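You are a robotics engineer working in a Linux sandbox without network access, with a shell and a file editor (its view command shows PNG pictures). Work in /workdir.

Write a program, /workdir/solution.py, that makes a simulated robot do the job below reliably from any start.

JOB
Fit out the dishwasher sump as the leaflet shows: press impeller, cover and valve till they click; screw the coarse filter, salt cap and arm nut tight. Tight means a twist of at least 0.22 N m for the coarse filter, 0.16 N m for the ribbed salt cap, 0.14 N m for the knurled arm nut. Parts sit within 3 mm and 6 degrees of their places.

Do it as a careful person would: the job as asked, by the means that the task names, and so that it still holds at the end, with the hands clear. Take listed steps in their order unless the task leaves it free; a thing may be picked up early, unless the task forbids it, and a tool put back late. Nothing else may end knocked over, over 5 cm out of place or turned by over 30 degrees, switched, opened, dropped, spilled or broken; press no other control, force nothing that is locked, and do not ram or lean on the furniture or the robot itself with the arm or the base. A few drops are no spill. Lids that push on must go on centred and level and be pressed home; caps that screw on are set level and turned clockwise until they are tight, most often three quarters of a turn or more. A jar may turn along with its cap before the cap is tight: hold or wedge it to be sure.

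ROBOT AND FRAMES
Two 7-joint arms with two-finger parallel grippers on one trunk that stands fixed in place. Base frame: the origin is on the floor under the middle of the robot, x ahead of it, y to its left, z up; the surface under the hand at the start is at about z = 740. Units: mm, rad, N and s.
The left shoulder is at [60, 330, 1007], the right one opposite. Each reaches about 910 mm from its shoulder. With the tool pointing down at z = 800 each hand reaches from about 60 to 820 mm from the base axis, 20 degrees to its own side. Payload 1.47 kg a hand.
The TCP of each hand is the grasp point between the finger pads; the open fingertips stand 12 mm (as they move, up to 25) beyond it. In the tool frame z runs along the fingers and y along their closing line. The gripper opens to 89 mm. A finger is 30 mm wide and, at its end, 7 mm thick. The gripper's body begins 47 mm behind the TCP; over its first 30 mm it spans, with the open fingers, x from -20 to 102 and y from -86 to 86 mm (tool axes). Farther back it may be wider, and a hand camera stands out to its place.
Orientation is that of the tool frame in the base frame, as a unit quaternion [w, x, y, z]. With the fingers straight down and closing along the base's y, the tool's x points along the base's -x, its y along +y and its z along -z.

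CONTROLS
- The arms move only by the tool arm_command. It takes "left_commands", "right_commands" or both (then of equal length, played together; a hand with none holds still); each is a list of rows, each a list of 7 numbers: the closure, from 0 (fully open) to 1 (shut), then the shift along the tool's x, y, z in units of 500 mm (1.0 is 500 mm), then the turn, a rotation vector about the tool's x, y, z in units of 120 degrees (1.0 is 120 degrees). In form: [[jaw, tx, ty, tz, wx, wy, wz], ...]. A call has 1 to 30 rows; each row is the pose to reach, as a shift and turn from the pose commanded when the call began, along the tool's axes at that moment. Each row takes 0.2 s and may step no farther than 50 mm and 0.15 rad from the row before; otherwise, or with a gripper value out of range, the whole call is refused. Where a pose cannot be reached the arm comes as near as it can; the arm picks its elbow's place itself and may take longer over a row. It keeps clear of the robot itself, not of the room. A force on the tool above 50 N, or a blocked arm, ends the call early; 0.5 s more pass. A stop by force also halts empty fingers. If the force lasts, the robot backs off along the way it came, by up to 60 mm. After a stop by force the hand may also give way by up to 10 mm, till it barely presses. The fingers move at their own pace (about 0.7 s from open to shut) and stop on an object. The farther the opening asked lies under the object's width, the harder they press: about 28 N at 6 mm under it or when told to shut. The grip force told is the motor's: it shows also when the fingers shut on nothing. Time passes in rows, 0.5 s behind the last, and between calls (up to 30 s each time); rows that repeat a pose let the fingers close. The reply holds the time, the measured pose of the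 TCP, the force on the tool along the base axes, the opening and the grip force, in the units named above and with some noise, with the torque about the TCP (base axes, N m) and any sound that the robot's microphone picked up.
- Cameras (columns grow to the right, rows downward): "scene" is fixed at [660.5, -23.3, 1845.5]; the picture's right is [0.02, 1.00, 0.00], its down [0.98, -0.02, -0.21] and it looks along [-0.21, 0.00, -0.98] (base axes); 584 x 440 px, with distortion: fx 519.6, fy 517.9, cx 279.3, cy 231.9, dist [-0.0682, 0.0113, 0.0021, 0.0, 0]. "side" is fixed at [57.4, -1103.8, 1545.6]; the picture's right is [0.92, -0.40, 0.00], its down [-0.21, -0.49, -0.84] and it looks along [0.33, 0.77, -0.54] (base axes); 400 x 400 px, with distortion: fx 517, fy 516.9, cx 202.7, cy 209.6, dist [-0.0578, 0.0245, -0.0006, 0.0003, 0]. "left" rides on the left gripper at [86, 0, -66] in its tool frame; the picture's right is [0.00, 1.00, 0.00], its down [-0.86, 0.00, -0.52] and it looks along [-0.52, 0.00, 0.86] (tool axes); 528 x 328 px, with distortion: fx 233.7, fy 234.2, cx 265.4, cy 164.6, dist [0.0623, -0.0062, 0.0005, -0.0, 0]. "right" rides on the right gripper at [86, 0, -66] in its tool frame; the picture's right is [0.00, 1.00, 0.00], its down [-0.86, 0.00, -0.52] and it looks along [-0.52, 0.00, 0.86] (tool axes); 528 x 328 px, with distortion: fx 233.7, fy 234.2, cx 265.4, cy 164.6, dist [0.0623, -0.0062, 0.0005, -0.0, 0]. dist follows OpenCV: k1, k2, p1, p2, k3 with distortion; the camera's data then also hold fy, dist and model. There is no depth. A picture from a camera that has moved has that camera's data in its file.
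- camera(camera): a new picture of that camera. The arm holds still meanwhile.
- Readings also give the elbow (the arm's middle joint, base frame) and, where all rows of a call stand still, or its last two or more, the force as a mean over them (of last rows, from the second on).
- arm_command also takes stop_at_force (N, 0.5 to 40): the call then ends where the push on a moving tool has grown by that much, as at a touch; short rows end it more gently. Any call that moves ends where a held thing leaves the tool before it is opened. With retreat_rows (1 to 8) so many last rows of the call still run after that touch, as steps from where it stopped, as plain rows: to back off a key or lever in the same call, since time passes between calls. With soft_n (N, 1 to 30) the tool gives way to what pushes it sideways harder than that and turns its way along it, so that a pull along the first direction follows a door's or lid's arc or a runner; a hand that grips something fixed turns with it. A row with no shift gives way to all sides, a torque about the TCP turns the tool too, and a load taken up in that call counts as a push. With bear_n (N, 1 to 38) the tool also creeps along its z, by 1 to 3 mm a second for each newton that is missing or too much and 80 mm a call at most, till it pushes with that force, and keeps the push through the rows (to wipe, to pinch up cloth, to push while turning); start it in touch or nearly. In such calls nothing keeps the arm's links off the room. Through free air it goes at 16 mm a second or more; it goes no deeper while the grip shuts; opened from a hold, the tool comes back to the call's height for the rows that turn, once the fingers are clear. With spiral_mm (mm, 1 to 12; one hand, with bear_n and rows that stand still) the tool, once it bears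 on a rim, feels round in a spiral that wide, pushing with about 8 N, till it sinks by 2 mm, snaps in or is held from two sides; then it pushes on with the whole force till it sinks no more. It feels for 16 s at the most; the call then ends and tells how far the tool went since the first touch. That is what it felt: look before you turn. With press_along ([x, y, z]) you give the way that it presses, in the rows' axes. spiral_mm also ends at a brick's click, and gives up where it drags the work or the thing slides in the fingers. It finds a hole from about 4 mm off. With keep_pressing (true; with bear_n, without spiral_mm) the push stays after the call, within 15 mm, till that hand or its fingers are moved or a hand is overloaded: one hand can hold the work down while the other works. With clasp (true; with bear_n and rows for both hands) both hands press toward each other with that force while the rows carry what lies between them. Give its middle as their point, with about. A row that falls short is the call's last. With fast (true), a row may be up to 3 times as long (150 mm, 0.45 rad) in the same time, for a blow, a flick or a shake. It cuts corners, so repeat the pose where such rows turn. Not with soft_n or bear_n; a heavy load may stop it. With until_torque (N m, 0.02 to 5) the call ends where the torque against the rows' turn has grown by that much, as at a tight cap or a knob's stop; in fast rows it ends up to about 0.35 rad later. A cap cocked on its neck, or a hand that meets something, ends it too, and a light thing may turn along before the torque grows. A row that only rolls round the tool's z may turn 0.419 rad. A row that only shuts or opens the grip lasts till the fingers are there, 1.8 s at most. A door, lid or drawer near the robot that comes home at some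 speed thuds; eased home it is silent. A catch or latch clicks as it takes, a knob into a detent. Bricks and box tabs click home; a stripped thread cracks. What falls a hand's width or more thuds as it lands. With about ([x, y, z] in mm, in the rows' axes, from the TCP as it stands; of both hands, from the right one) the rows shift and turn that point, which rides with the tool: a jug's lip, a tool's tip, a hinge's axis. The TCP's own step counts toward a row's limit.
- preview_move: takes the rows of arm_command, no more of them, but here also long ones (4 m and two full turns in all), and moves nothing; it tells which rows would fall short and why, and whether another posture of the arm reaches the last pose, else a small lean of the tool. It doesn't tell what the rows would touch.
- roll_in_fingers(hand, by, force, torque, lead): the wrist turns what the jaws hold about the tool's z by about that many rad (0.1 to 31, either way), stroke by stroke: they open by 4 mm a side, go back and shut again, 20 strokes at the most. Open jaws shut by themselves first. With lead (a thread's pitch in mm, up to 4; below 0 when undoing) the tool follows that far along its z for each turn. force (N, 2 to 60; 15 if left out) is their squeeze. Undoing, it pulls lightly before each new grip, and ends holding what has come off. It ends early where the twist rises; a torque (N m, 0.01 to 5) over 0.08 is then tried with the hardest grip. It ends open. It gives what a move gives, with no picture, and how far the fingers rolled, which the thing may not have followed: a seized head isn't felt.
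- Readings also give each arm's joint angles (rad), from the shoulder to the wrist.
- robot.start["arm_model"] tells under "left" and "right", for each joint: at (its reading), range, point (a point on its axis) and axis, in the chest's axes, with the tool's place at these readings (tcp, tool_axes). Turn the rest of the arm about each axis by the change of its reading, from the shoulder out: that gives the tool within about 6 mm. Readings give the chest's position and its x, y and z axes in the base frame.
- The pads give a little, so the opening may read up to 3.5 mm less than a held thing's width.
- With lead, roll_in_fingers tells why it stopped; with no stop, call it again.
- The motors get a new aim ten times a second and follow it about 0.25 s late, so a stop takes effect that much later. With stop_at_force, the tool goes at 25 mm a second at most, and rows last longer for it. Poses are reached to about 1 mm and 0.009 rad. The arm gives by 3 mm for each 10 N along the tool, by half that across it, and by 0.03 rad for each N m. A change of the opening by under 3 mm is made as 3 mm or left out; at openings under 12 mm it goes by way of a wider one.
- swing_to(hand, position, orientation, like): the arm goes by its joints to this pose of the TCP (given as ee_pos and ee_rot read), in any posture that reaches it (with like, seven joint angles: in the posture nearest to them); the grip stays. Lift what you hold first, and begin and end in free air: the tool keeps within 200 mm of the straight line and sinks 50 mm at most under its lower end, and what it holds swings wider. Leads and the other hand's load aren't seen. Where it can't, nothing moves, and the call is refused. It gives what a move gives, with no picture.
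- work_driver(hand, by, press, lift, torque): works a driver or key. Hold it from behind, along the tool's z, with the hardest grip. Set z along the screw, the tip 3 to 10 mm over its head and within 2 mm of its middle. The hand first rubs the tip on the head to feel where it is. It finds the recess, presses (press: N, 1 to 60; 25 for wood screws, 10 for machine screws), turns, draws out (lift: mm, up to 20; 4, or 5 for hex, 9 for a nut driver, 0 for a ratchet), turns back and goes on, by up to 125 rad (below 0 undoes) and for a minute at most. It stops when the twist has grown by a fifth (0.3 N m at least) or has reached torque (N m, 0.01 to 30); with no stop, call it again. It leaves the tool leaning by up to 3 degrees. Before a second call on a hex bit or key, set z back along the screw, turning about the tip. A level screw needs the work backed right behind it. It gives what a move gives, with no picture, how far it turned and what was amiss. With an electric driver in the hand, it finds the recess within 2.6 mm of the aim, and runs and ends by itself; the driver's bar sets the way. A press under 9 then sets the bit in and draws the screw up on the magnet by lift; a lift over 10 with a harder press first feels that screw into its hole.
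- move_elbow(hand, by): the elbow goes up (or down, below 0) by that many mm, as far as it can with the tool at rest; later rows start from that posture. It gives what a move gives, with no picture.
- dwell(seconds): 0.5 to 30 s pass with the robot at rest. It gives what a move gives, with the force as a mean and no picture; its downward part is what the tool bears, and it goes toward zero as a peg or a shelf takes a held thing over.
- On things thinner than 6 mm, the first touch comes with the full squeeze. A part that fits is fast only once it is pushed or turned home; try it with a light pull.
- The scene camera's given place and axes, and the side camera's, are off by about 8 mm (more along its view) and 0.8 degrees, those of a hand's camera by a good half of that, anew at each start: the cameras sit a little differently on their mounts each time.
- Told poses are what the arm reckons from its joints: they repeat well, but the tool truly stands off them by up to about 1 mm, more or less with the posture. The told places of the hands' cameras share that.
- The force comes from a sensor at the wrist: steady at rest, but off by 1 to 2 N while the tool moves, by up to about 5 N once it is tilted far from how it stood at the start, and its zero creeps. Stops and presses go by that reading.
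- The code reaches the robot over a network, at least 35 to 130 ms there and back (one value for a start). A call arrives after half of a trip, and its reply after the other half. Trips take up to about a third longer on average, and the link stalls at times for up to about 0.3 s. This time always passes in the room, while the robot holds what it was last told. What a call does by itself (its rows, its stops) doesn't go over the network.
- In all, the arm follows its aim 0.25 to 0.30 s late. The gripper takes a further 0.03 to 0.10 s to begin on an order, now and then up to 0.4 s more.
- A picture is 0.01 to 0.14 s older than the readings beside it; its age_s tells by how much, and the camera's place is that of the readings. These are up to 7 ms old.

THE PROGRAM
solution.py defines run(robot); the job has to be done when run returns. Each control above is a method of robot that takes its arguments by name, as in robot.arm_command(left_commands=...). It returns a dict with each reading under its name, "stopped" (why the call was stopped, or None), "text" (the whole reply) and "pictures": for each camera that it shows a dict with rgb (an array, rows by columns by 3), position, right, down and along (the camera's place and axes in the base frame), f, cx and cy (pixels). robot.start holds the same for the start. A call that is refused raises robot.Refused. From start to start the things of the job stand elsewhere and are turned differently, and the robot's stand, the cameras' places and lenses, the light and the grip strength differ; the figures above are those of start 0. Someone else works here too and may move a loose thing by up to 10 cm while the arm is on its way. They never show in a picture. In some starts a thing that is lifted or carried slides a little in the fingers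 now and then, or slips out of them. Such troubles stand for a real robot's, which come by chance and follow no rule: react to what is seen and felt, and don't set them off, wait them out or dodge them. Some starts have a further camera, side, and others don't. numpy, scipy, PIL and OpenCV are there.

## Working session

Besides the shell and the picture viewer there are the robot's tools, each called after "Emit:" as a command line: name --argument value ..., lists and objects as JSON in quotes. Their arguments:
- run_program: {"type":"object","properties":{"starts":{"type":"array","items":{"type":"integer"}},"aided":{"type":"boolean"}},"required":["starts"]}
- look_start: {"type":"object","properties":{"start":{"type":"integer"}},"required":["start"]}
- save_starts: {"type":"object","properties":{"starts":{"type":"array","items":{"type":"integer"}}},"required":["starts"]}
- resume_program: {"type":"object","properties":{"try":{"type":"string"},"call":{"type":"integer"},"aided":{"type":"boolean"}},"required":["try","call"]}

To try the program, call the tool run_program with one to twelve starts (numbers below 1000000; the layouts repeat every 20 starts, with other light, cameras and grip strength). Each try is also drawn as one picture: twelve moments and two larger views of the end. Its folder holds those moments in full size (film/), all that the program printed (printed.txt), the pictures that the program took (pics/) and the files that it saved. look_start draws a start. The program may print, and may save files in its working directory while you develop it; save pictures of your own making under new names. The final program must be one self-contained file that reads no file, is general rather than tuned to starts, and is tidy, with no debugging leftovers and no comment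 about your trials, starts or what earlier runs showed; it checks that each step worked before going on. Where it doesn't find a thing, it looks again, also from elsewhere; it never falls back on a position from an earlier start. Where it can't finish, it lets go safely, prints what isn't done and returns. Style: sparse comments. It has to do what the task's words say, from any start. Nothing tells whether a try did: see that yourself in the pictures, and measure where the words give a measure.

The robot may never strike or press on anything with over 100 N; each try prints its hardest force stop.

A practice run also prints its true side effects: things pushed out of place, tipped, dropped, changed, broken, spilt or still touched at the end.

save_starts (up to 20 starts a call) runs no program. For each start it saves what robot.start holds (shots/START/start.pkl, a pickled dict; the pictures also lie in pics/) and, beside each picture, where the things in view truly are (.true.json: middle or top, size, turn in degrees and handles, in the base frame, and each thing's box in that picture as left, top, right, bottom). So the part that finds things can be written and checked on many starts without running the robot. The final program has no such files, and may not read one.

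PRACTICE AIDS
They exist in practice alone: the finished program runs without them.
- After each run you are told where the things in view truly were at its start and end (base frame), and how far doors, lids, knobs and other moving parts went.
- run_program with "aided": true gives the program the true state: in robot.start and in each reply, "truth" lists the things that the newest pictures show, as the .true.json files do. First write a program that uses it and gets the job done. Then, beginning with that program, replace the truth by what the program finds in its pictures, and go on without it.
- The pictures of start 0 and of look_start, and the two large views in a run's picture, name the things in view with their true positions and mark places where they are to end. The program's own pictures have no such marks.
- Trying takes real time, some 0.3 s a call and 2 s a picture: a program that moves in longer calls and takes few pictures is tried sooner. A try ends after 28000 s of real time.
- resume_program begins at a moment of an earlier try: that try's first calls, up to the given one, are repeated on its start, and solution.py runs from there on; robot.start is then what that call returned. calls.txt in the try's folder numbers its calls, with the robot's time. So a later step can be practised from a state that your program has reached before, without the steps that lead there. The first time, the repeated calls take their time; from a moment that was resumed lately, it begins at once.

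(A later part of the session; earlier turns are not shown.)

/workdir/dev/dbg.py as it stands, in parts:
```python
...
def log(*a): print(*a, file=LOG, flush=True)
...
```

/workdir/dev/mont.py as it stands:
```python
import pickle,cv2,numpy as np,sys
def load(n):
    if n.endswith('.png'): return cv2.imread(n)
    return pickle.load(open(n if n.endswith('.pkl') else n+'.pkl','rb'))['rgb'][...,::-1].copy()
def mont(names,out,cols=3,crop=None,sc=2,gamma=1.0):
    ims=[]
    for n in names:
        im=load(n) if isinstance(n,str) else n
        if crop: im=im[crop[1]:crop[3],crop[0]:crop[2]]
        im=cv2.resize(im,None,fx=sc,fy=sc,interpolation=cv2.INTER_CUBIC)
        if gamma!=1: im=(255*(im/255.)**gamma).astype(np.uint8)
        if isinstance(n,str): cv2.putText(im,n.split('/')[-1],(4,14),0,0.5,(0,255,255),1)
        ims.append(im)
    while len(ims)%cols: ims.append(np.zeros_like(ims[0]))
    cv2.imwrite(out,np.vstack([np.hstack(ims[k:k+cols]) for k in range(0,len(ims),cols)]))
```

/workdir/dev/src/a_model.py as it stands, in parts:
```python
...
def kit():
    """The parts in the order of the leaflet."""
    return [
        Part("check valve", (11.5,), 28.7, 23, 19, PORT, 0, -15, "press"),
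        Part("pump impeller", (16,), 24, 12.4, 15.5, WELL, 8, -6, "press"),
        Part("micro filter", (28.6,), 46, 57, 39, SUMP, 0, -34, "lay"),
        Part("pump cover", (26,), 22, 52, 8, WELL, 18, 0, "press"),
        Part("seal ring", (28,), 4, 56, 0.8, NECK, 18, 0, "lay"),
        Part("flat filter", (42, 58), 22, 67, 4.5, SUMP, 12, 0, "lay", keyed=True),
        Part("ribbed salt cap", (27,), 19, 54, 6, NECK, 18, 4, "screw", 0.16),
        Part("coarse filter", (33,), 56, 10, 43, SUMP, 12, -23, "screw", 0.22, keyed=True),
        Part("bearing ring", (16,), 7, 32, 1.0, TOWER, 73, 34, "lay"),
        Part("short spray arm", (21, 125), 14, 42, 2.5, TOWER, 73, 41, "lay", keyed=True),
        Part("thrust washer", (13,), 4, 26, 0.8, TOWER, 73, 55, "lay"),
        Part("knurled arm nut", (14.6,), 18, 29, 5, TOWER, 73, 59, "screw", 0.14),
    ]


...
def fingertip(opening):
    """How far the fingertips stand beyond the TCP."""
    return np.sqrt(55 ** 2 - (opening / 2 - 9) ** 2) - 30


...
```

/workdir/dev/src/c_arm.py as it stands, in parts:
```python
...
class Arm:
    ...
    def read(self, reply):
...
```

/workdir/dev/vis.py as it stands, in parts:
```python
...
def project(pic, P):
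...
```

```bash
cd /workdir/runs; for s in 7 11 13 18 19; do echo "### $s"; grep -E "squeeze|seal_sq|seal ring_hover|spiral|snap|roll foot|turn|TROUBLE|stopped" 009_start$s/log.txt | sed -e 's/; the commanded pose is now the measured one//' -e 's/stopped in row [0-9]* ([a-z]* hand)://' -e 's/it sank and bears again, or is held from two sides/SANK/' -e 's/the [a-z]* tool went since the first touch//' -e 's/the twist at the wrist rose to the torque asked for/TW/' -e 's/the torque grew by the amount asked/TQ/' -e 's/\[[-0-9. e+]*\] F/F/' | cut -c1-190; done
```

```text
### 7
72 press top 13.0 F [-9.5  4.2 22. ] Tz 0.03 w 0.0 22.0 ['heard: snap']
106 press top 16.9 F [-8.1  4.1 21.3] Tz -0.03 w 0.0 21.9 ['heard: snap']
166 press top 21.5 F [-11.2   4.5  22.3] Tz -0.01 w 0.0 22.4 ['heard: snap']
179 squeeze 53 F [0.3 0.2 0.3] Tz 0.0 w 53.0 0.0 
180 squeeze 50 F [0.3 0.2 0.3] Tz 0.0 w 48.8 0.7 
     TRUE seal_squeezed [ -85. -200.] foot -50.0 -90.0 0
     TRUE seal ring_hover [ -84. -200.] foot -50.0 -90.0 0
229 spiral foot 0.1 F [10.4 -4.   6.5] Tz 0.05 w 66.7 28.4 [': [-3.0, 1.2, -4.7]']
259 spiral foot 11.7 F [ 1.  -0.4  1. ] Tz 0.0 w 53.8 27.4 [': [-2.3, 0.6, -6.6]', ' SANK']
319 roll foot 7.7 F [0.5 0.  0.4] Tz 0.01 w 67.1 0.1 ['fingers rolled: 12.339', 'strokes: 7', 'stopped: TW']
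322 check turn from -1.40 to -0.37 foot 7.8 F [0.4 0.3 0.5] Tz -0.27 w 53.8 27.6 [' TQ']
356 turn -1.17 foot -23.8 F [0.5 0.  0.2] Tz -0.39 w 10.1 27.6 [' TQ']
386 spiral foot 33.5 F [0.5 0.1 0.9] Tz 0.0 w 31.6 27.8 [': [-1.5, 0.2, -24.8]', ' SANK']
418 spiral foot 40.7 F [-0.2 -0.4  1.4] Tz 0.02 w 42.1 27.6 [': [-1.3, -0.8, -17.9]', ' SANK']
448 spiral foot 55.3 F [0.7 0.5 1.2] Tz 0.01 w 26.1 28.4 [': [-2.1, -1.5, -4.2]', ' SANK']
475 spiral foot 66.7 F [ 0.5 -0.1  1.2] Tz 0.02 w 30.0 27.9 [': [-2.2, -1.3, -5.8]', ' SANK']
542 roll foot 63.1 F [ 0.4 -0.1  0.3] Tz 0.01 w 44.9 0.0 ['fingers rolled: 19.722', 'strokes: 7']
607 roll foot 59.9 F [ 0.6 -0.4  0.5] Tz 0.01 w 44.9 0.1 ['fingers rolled: 15.708', 'strokes: 6']
632 roll foot 59.7 F [ 0.4 -0.2  0.4] Tz 0.01 w 44.9 0.2 ['fingers rolled: 1.815', 'strokes: 3', 'stopped: TW']
634 check turn from 1.53 to -0.61 foot 59.8 F [0.7 0.  0.4] Tz -0.23 w 29.6 27.6 [' TQ']
### 11
72 press top 13.0 F [-11.3   6.5  23.1] Tz -0.01 w 0.0 22.3 ['heard: snap']
96 spiral foot -5.4 F [ 0.1 -0.1  0.5] Tz 0.0 w 12.0 27.8 [': [-0.6, 0.5, -10.0]', ' SANK']
107 press top 17.0 F [-12.3   5.6  29.4] Tz 0.01 w 0.0 22.4 ['heard: snap']
165 press top 21.7 F [-10.9   5.1  22.3] Tz 0.0 w 0.0 22.1 ['heard: snap']
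176 squeeze 53 F [-0.3 -0.1 -0.1] Tz 0.01 w 53.6 0.6 
177 squeeze 50 F [0.2 0.2 0.6] Tz 0.0 w 50.0 1.2 
178 squeeze 47 F [-0.3  0.5  0. ] Tz 0.0 w 47.1 0.8 
     TRUE seal_squeezed [ -85. -200.] foot -50.0 -90.0 0
     TRUE seal ring_hover [ -84. -200.] foot -50.0 -90.0 0
293 roll foot 5.8 F [-0.7  0.2 -0.2] Tz 0.0 w 67.3 0.0 ['fingers rolled: 12.392', 'strokes: 6', 'stopped: TW']
296 check turn from -1.62 to -0.57 foot 5.9 F [-0.7  0.5 -0.3] Tz -0.24 w 54.0 27.9 [' TQ']
315 TROUBLE the left hand was stopped on its way F [0.1 0.1 0. ] Tz 0.0 w 0.0 23.3 [' the held thing left the tool']
481 roll foot 63.5 F [-0.4  0.1 -0.8] Tz 0.0 w 44.8 0.1 ['fingers rolled: 19.373', 'strokes: 7']
544 roll foot 62.3 F [-0.2 -0.1 -0.4] Tz 0.0 w 44.8 0.0 ['fingers rolled: 15.708', 'strokes: 6']
569 roll foot 62.1 F [-0.4  0.2 -0.3] Tz 0.01 w 44.8 0.0 ['fingers rolled: 2.321', 'strokes: 3', 'stopped: TW']
572 check turn from 1.31 to -0.87 foot 62.1 F [-0.3  0.2 -0.5] Tz -0.03 w 29.6 28.1 [' TQ']
### 13
76 press top 13.2 F [-9.9  5.3 22.5] Tz 0.04 w 0.0 22.1 ['heard: snap']
111 press top 16.8 F [-13.3   5.8  30. ] Tz 0.03 w 0.0 22.2 ['heard: snap']
159 spiral foot 1.9 F [-0.7 -0.2  1.4] Tz 0.0 w 51.3 27.8 [': [0.2, 1.8, -6.5]', ' SANK']
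170 press top 21.8 F [-9.6  4.5 21.8] Tz 0.0 w 0.0 21.9 ['heard: snap']
184 squeeze 53 F [0.  0.1 0.3] Tz 0.0 w 53.2 0.6 
186 squeeze 50 F [-0.9 -1.5  2.1] Tz -0.04 w 51.3 0.4 
187 squeeze 47 F [ 1.5 -0.3  2.3] Tz -0.03 w 47.9 1.2 
188 squeeze 44 F [-0.8 -0.7  3.6] Tz 0.02 w 44.8 2.0 
     TRUE seal_squeezed [ -84. -199.] foot -50.0 -90.0 0
     TRUE seal ring_hover [ -84. -199.] foot -50.0 -91.0 0
228 spiral foot 8.6 F [-0.2  0.3  1.3] Tz 0.0 w 66.9 27.9 [': [-1.2, 1.0, -0.3]', ' SANK']
312 roll foot 7.2 F [-0.2  0.3 -0.5] Tz 0.0 w 67.3 0.0 ['fingers rolled: 12.479', 'strokes: 6', 'stopped: TW']
315 check turn from -1.62 to -0.59 foot 7.4 F [-0.3  0.6 -0.6] Tz -0.23 w 54.0 27.2 [' TQ']
343 turn -1.21 foot -23.3 F [-0.3  0.6  0.2] Tz -0.34 w 9.9 27.9 [' TQ']
510 roll foot 65.0 F [-0.6 -0.1 -0.5] Tz 0.0 w 44.8 0.1 ['fingers rolled: 20.071', 'strokes: 7']
573 roll foot 63.3 F [-1.  -0.3 -0.8] Tz -0.01 w 44.8 0.0 ['fingers rolled: 15.359', 'strokes: 6']
598 roll foot 63.5 F [-1.  -0.4 -0.4] Tz -0.01 w 44.8 0.0 ['fingers rolled: 2.339', 'strokes: 3', 'stopped: TW']
601 check turn from 1.57 to -0.72 foot 63.5 F [-0.8 -0.4 -0.6] Tz 0.02 w 30.0 28.7 [' TQ']
### 18
65 spiral foot -14.3 F [-0.9 -0.2  1.8] Tz -0.02 w 22.4 28.0 [': [-3.0, -0.4, -14.3]', ' SANK']
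78 press top 12.6 F [-5.9  3.1 15.5] Tz -0.02 w 0.0 22.3 ['heard: snap']
115 spiral foot -7.2 F [-0.9 -0.3  2.8] Tz -0.01 w 11.7 28.5 [': [-3.4, 0.7, -14.7]', ' the force on the tool passed its limit at 50 N (the readings are from after the stop)']
126 press top 16.7 F [-6.7  3.  14.3] Tz 0.01 w 0.0 21.3 ['heard: snap']
182 spiral foot 0.3 F [-0.5 -0.1  0.6] Tz -0.02 w 51.3 27.2 [': [-3.1, -0.9, -6.9]', ' SANK']
193 press top 21.6 F [-10.8   4.9  21.9] Tz -0.03 w 0.0 22.1 ['heard: snap']
206 squeeze 53 F [0.4 0.7 0.1] Tz 0.0 w 53.2 0.0 
207 squeeze 50 F [0.3 0.5 0.9] Tz 0.0 w 49.9 1.5 
     TRUE seal_squeezed [ -85. -200.] foot -50.0 -90.0 0
     TRUE seal ring_hover [ -84. -200.] foot -50.0 -89.0 0
263 spiral foot 6.8 F [1.7 7.1 7.8] Tz -0.01 w 66.9 28.1 [': [-5.7, -3.9, -4.5]']
299 spiral foot 10.4 F [1.6 1.5 0.1] Tz 0.04 w 53.9 28.0 [': [-3.8, -1.8, -7.1]', ' SANK']
359 roll foot 5.6 F [ 1.1  0.3 -0.2] Tz 0.01 w 67.1 0.0 ['fingers rolled: 12.113', 'strokes: 6', 'stopped: TW']
362 check turn from -1.74 to -0.95 foot 5.7 F [-0.3  1.8  0. ] Tz -0.2 w 54.3 28.1 [' TQ']
395 turn -2.62 foot -25.4 F [ 0.  -0.2  1.4] Tz 0.05 w 9.9 28.5 [' TQ']
434 spiral foot 33.6 F [0.9 0.7 0.4] Tz 0.01 w 31.7 27.8 [': [-3.2, -2.5, -25.8]', ' SANK']
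470 spiral foot 41.6 F [0.7 0.5 0.1] Tz 0.01 w 42.0 27.1 [': [-3.2, -2.6, -18.6]', ' SANK']
504 spiral foot 54.7 F [1.1 0.9 0.3] Tz 0.01 w 26.0 27.8 [': [-3.0, -1.8, -5.0]', ' SANK']
539 spiral foot 66.8 F [1.9 1.2 0.1] Tz 0.01 w 29.7 28.2 [': [-2.9, -3.4, -5.8]', ' SANK']
606 roll foot 63.4 F [ 1.5  0.7 -0.2] Tz 0.01 w 44.9 0.1 ['fingers rolled: 19.199', 'strokes: 7']
668 roll foot 60.7 F [ 1.4  1.1 -0.6] Tz 0.01 w 44.9 0.1 ['fingers rolled: 15.708', 'strokes: 6']
693 roll foot 61.0 F [ 1.5  1.  -0.6] Tz 0.01 w 44.9 0.0 ['fingers rolled: 2.304', 'strokes: 3', 'stopped: TW']
695 check turn from 1.44 to -0.68 foot 61.0 F [ 1.5  1.5 -0.7] Tz -0.23 w 29.7 27.6 [' TQ']
### 19
80 spiral foot -15.4 F [0.3 0.8 1. ] Tz 0.01 w 22.6 27.4 [': [-2.8, -3.2, -15.1]', ' SANK']
92 press top 14.6 F [-5.9  6.4 22. ] Tz -0.03 w 0.0 22.5 ['heard: snap']
128 spiral foot -5.9 F [0.9 0.2 1.3] Tz 0.0 w 11.7 28.3 [': [-2.3, -2.8, -13.1]', ' SANK']
136 press top 18.7 F [-6.5  3.4 14.8] Tz 0.01 w 0.0 22.0 ['heard: snap']
188 spiral foot 1.6 F [0.1 0.3 2.1] Tz 0.01 w 51.1 28.0 [': [-2.7, -2.0, -6.6]', ' SANK']
199 press top 23.6 F [-10.1   5.   22.1] Tz 0.01 w 0.0 22.3 ['heard: snap']
211 squeeze 53 F [-0.2 -0.4 -0.1] Tz 0.0 w 53.0 0.2 
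212 squeeze 50 F [ 0.  -0.5  0.1] Tz 0.0 w 48.0 1.0 
213 squeeze 47 F [-0.6 -0.6  0.7] Tz -0.02 w 47.2 0.8 
     TRUE seal_squeezed [ -85. -200.] foot -50.0 -90.0 0
     TRUE seal ring_hover [ -83. -200.] foot -50.0 -89.0 0
261 spiral foot 0.3 F [0.2 0.  0.2] Tz -0.02 w 66.7 27.6 [': [-1.3, -2.1, -4.2]', ' SANK']
290 spiral foot 11.4 F [ 0.  -1.1 -0.1] Tz -0.03 w 53.8 27.5 [': [-3.1, -0.7, -7.0]', ' SANK']
348 roll foot 8.0 F [-0.4 -0.7 -0.3] Tz -0.01 w 67.5 0.0 ['fingers rolled: 12.078', 'strokes: 6', 'stopped: TW']
351 check turn from -1.74 to -0.69 foot 8.2 F [-0.8 -0.5 -0.6] Tz -0.26 w 53.8 27.9 [' TQ']
382 turn -1.14 foot -23.5 F [ 0.2 -0.2  1. ] Tz -0.33 w 10.1 27.4 [' TQ']
417 spiral foot 33.7 F [-0.8 -1.1  0.3] Tz 0.01 w 31.6 27.9 [': [-3.3, -1.4, -26.0]', ' SANK']
450 spiral foot 41.0 F [-0.7 -1.3  0.1] Tz 0.0 w 42.1 28.2 [': [-3.3, -1.9, -18.9]', ' SANK']
477 spiral foot 54.7 F [-0.7 -0.9  0. ] Tz 0.01 w 26.1 27.4 [': [-3.1, -2.6, -5.3]', ' SANK']
504 spiral foot 67.2 F [-0.2 -0.6 -0.2] Tz 0.01 w 29.6 28.3 [': [-3.5, -1.9, -5.8]', ' SANK']
564 roll foot 64.6 F [-0.4 -0.7 -0.9] Tz 0.0 w 44.9 0.0 ['fingers rolled: 16.057', 'strokes: 6']
627 roll foot 61.8 F [-0.2 -1.1 -0.7] Tz -0.01 w 44.9 0.2 ['fingers rolled: 15.708', 'strokes: 6']
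662 roll foot 60.6 F [-0.3 -0.8 -0.6] Tz -0.01 w 44.9 0.0 ['fingers rolled: 5.445', 'strokes: 4', 'stopped: TW']
665 check turn from -1.71 to -0.67 foot 60.6 F [-0.5 -0.6 -0.4] Tz -0.2 w 29.6 28.4 [' TQ']
```

```bash
cd /workdir/dev; python3 -c "
from mont import *
mont([f'/workdir/runs/009_start{s}/seal_squeezed' for s in (1,7,11,13,18,19)],'/tmp/a01.png',3,crop=(130,130,400,328),sc=1.8)"
```

```text
(no output)
```

View /tmp/a01.png

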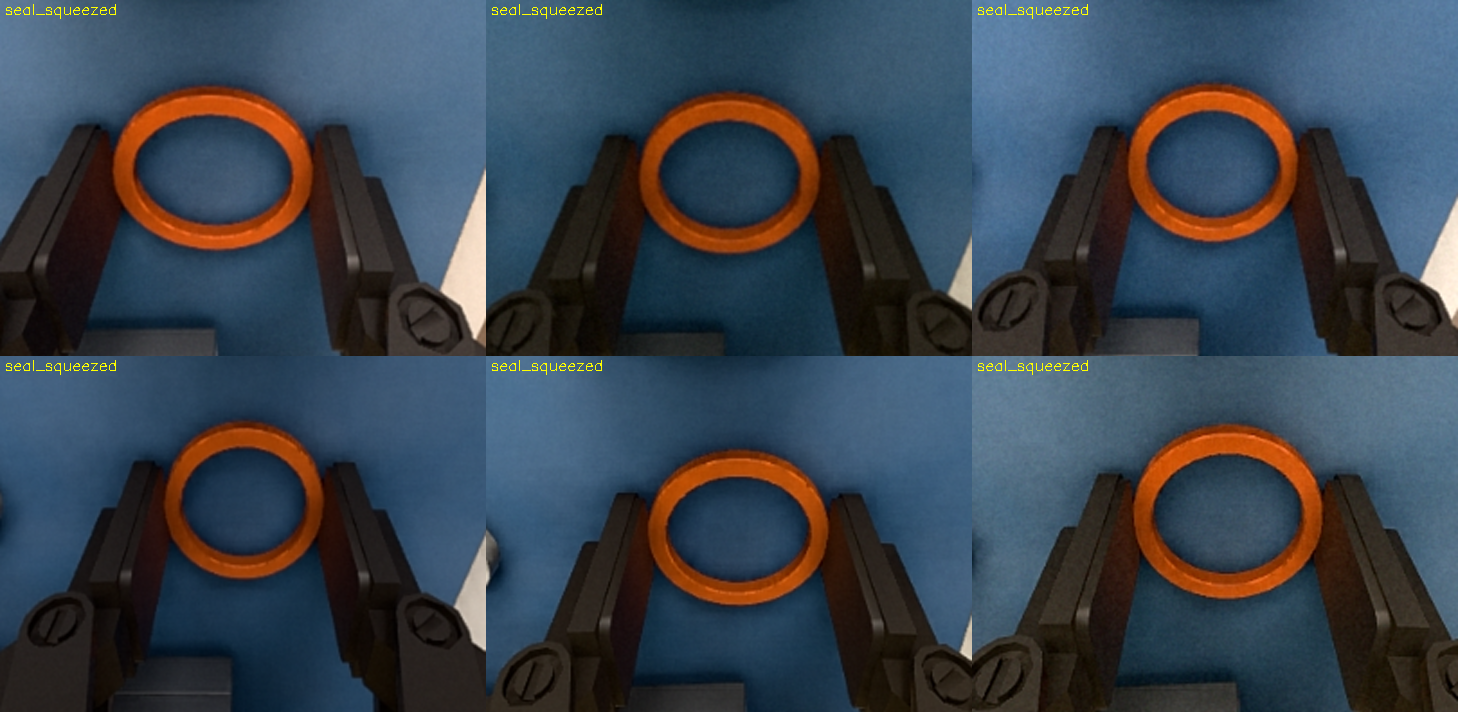

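```bash
cd /workdir/dev
cat > /tmp/sl.py <<'EOF'
import sys; sys.path.insert(0,'/workdir/dev')
import re,numpy as np
exec(open('/workdir/dev/src/a_model.py').read())
K={p.name:p for p in kit()}
for s in (1,7,11,13,18,19):
    L=open(f'/workdir/runs/009_start{s}/log.txt').read().split('\n'); out=[]
    for i,l in enumerate(L):
        m=re.match(r'\d+ hover \[(.*?)\]',l)
        if m:
            t=np.array(m.group(1).split(),float); m2=re.search(r'TRUE (.*)_hover \[(.*?)\] foot (\S+) (\S+) (\S+)',L[i+1])
            if not m2 or 'seal' in m2.group(1): continue
            p=K[m2.group(1)]; c=np.array(m2.group(2).split(),float)
            d=np.r_[c-t[:2],float(m2.group(3))-(t[2]-p.grip-fingertip(p.width))]
            out.append('%s(%.0f,%.0f,%.0f;%s)'%(p.name.split()[-1][:4],*d,m2.group(5)))
    print(s,' '.join(out))
EOF
python3 /tmp/sl.py; grep -A6 "== coarse" /workdir/runs/009_start11/log.txt | cut -c1-220;  grep -A9 "== coarse" /workdir/runs/009_start18/log.txt | cut -c1-220; grep -n -i "left the tool" /workdir/runs/009_start11/calls.txt | cut -c1-300; python3 -c "
from mont import *
mont(['/workdir/runs/009_start11/coarse_filter_trouble','/workdir/runs/009_start13/flat_filter_stuck','/workdir/runs/009_start13/flat_filter_after','/workdir/runs/009_start1/final','/workdir/runs/009_start1/left_h0','/workdir/runs/009_start1/left_kit'],'/tmp/a02.png',3,sc=1)"
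```

```text
1 valv(1,0,-0;0) impe(0,0,0;1) filt(-0,0,-1;0) cove(1,-0,1;1) filt(0,-0,-1;0) cap(0,0,0;0) filt(0,-1,0;1) ring(0,0,-0;1) arm(0,-0,-1;0) wash(0,1,-1;0) nut(0,0,-1;0)
7 valv(-0,0,0;0) impe(-1,-0,0;0) filt(-0,-0,-0;0) cove(2,0,0;0) filt(-0,1,-1;0) cap(0,0,-1;0) filt(-0,0,-0;1) ring(0,0,1;0) arm(-0,-0,-0;0) wash(0,-0,-1;1) nut(0,0,0;1)
11 valv(-0,-0,-0;0) impe(-1,0,-0;0) filt(0,0,-0;1) cove(1,0,-0;0) filt(-0,0,0;0) cap(0,-0,-0;0) ring(0,-1,-1;1) arm(0,0,-1;0) wash(-0,0,-1;0) nut(-0,0,1;0)
13 valv(-0,0,-0;0) impe(-0,0,0;0) filt(-0,0,-0;0) cove(-0,-0,-0;0) filt(0,-1,-0;0) cap(0,1,-1;0) filt(-0,0,0;0) ring(0,1,-0;0) arm(0,-0,-1;0) wash(0,0,-1;0) nut(0,-0,-1;0)
18 valv(0,1,-0;1) impe(1,-2,-0;0) filt(1,-0,0;0) cove(1,1,1;0) filt(1,-0,-0;0) cap(0,-0,1;0) filt(1,0,-2;1) ring(0,-0,1;0) arm(-0,-1,-1;0) wash(0,-0,-0;1) nut(0,0,1;0)
19 valv(-0,2,1;0) impe(-1,1,0;0) filt(-0,0,-2;1) cove(-0,1,-1;0) filt(-1,0,-1;0) cap(0,-1,-1;0) filt(-0,0,-0;0) ring(0,1,1;0) arm(-0,-0,0;0) wash(0,1,-0;0) nut(0,-0,0;0)
== coarse filter
     TRUE coarse filter_look [-75. 290.] foot -50.0 -90.0 0
311 grip [-75.7 289.6  17.6] F [ 0.2  0.2 -0.3] Tz 0.0 w 10.1 27.7 
315 TROUBLE the left hand was stopped on its way [-33.3  63.6 101.1] F [0.1 0.1 0. ] Tz 0.0 w 0.0 23.3 ['stopped in row 11 (left hand): the held thing left the tool; the commanded pose is now the measured one']
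     TRUE coarse filter_trouble [-33.  64.] foot -21.0 -62.0 0
== bearing ring
     TRUE bearing ring_look [   0. -200.] foot -50.0 -90.0 0
== coarse filter
     TRUE coarse filter_look [-75. 290.] foot -50.0 -90.0 0
376 grip [-75.2 290.   17.1] F [-0.3  0.1  0. ] Tz -0.01 w 9.9 28.2 
380 hover [-34.3  63.6 101.2] F [-0.2  0.1 -0.5] Tz -0.01 w 9.9 28.4 
     TRUE coarse filter_hover [-33.  64.] foot 31.0 -73.0 1
388 bear foot -23.8 [-31.4  65.2  44.1] F [-1.5  0.8  5.2] Tz -0.04 w 9.9 27.9 
395 turn -2.62 foot -25.4 [-35.2  62.9  42.5] F [ 0.  -0.2  1.4] Tz 0.05 w 9.9 28.5 ['stopped in row 30 (left hand): the torque grew by the amount asked; the commanded pose is now the measured one']
398 open [-35.2  62.9  41.9] F [ 0.   0.1 -0.6] Tz -0.01 w 20.0 0.0 
     TRUE coarse filter_after [-33.  64.] foot -23.0 30.0 0
== bearing ring
```

View /tmp/a02.png

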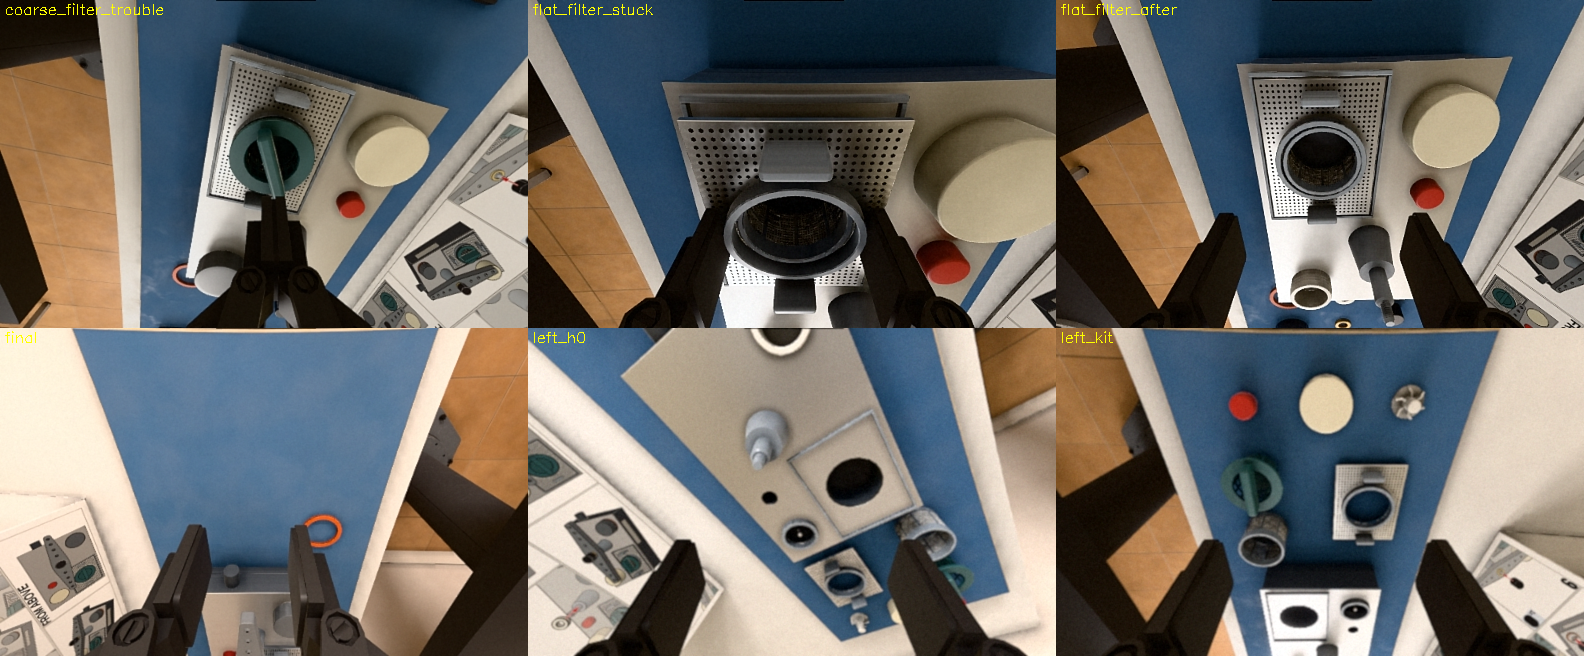

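```bash
cd /workdir/dev; python3 -c "
from mont import *
N='check_valve pump_impeller micro_filter pump_cover seal_ring flat_filter ribbed_salt_cap coarse_filter bearing_ring thrust_washer knurled_arm_nut'.split()
ims=[load(f'/workdir/runs/009_start11/{n}_look')[75:235,165:365] for n in N]
a=load('/workdir/runs/009_start11/right_kit'); ims.append(cv2.resize(a[20:180,140:380],(200,160)))
mont(ims,'/tmp/a03.png',4,sc=2)
import pickle;p=pickle.load(open('/workdir/runs/009_start11/right_kit.pkl','rb'));print({k:v for k,v in p.items() if k not in('rgb','truth')})"; ls /workdir/runs/008_start9; grep TRUE /workdir/runs/008_start9/log.txt | head -8; python3 -c "
import pickle
for n in 'left_kit check_valve_look pump_impeller_look micro_filter_look pump_cover_look flat_filter_look coarse_filter_look'.split():
    p=pickle.load(open(f'/workdir/runs/008_start9/{n}.pkl','rb')); print(n,[t['centre'] for t in p['truth'] if 'coarse' in t['name']])"
```

```text
{'position': array([ 537.9, -436.4, 1022.8]), 'right': array([-1.0e+00, -7.0e-04, -3.6e-03]), 'down': array([-0.0024,  0.8558,  0.5173]), 'along': array([ 0.0027,  0.5173, -0.8558]), 'f': 233.7, 'cx': 265.4, 'cy': 164.6, 'fy': 234.2, 'dist': array([ 0.0623, -0.0062,  0.0005, -0.    ,  0.    ]), 'model': 'radial', 'age_s': 0.029, 'opening': 88.7}
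bearing_ring_look.pkl
calls.txt
check_valve_look.pkl
coarse_filter_look.pkl
film
film.png
flat_filter_look.pkl
knurled_arm_nut_look.pkl
left_h0.pkl
left_h1.pkl
left_kit.pkl
log.txt
micro_filter_look.pkl
pics
printed.txt
pump_cover_look.pkl
pump_impeller_look.pkl
ribbed_salt_cap_look.pkl
right_h0.pkl
right_h1.pkl
right_kit.pkl
scene.pkl
seal_ring_look.pkl
short_spray_arm_look.pkl
solution.py
thrust_washer_look.pkl
     TRUE check valve_look [-75. 370.] foot -50.0 -90.0 0
     TRUE pump impeller_look [ 90. 370.] foot -50.0 -90.0 0
     TRUE micro filter_look [-75. 200.] foot -50.0 -90.0 0
     TRUE pump cover_look [  5. 370.] foot -50.0 -90.0 0
     TRUE flat filter_look [ 60. 245.] foot -42.0 -90.0 0
     TRUE coarse filter_look [-19. 276.] foot -50.0 -92.0 0
     TRUE seal ring_look [ -85. -200.] foot -50.0 -90.0 0
     TRUE ribbed salt cap_look [ -85. -290.] foot -50.0 -90.0 0
left_kit [[413.0, 275.0, 790.0]]
check_valve_look [[469.0, 261.0, 790.0]]
pump_impeller_look [[469.0, 261.0, 790.0]]
micro_filter_look [[469.0, 261.0, 790.0]]
pump_cover_look [[469.0, 261.0, 790.0]]
flat_filter_look [[469.0, 261.0, 790.0]]
coarse_filter_look [[469.0, 261.0, 790.0]]
```

View /tmp/a03.png

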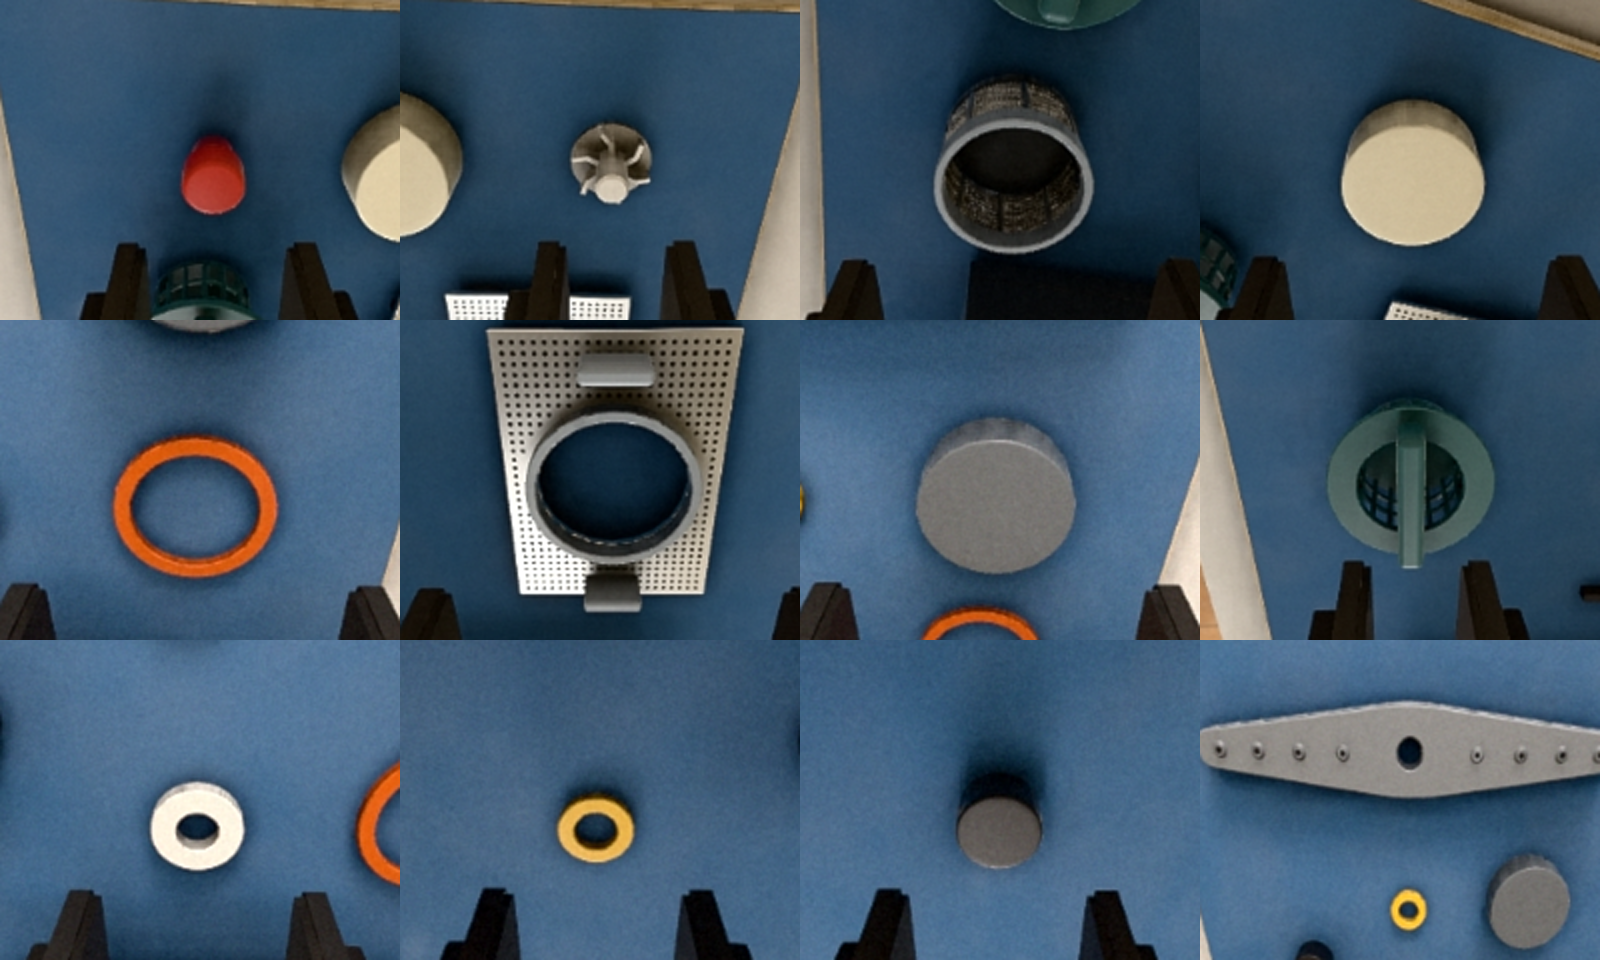

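```bash
cd /workdir/dev; cat > /tmp/col.py <<'EOF'
import sys; sys.path.insert(0,'/workdir/dev')
from vis import *
S={'check valve':(6,28.7),'pump impeller':(3,24),'micro filter':(27,46),'pump cover':(15,22),'seal ring':(25,4),'flat filter':(31.4,20),'ribbed salt cap':(15,19),'coarse filter':(27,40),'bearing ring':(11.7,7),'short spray arm':(14,14),'thrust washer':(10.2,4),'knurled arm nut':(8,18),'board':(45,0)}
D={}
for f in glob.glob('/workdir/runs/00[789]*/*_look.pkl'):
    p=pickle.load(open(f,'rb')); n=f.split('/')[-1][:-9].replace('_',' ')
    t=[t for t in p['truth'] if t['name']==n][0]
    def samp(r,h):
        a=np.arange(24)*np.pi/12; u=project(p,np.c_[t['centre'][0]+r*np.cos(a),t['centre'][1]+r*np.sin(a),np.full(24,762+h)]).round().astype(int)
        return np.median(p['rgb'][u[:,1],u[:,0]],0).astype(float)
    c=samp(*S[n]); b=samp(45 if 'flat' not in n else 75,0)
    for k,v in ((n,c),('board',b)):
        s=v.sum()+30; D.setdefault(k,[]).append([(v[0]-v[1])/s,(v[1]-v[2])/s,v.mean(),v.mean()/b.mean()])
np.set_printoptions(precision=2,suppress=True)
for k,v in D.items(): v=np.array(v); print('%-16s'%k,len(v),np.median(v,0),v.min(0),v.max(0))
EOF
python3 /tmp/col.py
```

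```text
pump cover       13 [  0.03   0.06 188.83   3.03] [  0.02   0.05 159.     2.72] [  0.05   0.07 213.     3.46]
board            156 [-0.11 -0.09 80.42  1.  ] [-0.17 -0.13 41.5   1.  ] [ -0.06  -0.02 151.17   1.  ]
micro filter     13 [-0.03 -0.04 66.33  1.26] [-0.11 -0.08 36.17  0.57] [  0.02   0.04 127.     2.76]
bearing ring     13 [  0.01   0.03 225.83   2.05] [ -0.04  -0.09 117.33   0.91] [  0.03   0.04 255.     2.53]
coarse filter    13 [-0.07  0.02 88.33  1.29] [-0.15  0.   64.17  0.99] [ -0.06   0.04 103.5    1.59]
seal ring        13 [ 0.24  0.11 93.67  1.02] [-0.08 -0.02 46.67  0.44] [  0.36   0.22 133.67   1.16]
check valve      13 [ 0.4   0.05 89.67  1.34] [ 0.31 -0.01 59.67  1.09] [  0.49   0.08 118.     1.45]
flat filter      13 [ -0.     0.01 104.5    1.73] [-0.01 -0.01 61.83  0.79] [  0.05   0.07 149.67   2.24]
ribbed salt cap  13 [  0.01   0.01 115.33   1.15] [-0.01 -0.01 89.5   1.13] [  0.02   0.04 167.     1.25]
short spray arm  13 [  0.01   0.01 126.17   1.31] [ -0.01  -0.   102.     1.22] [  0.02   0.04 135.83   1.49]
thrust washer    13 [  0.07   0.16 109.33   1.11] [-0.11 -0.   43.33  0.45] [  0.1    0.28 177.33   1.7 ]
pump impeller    13 [  0.02   0.03 176.67   2.61] [ -0.04  -0.05 110.83   1.4 ] [  0.04   0.06 216.     3.03]
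knurled arm nut  13 [ 0.03  0.04 40.83  0.33] [-0.    0.   23.5   0.27] [ 0.08  0.11 91.5   0.84]
```

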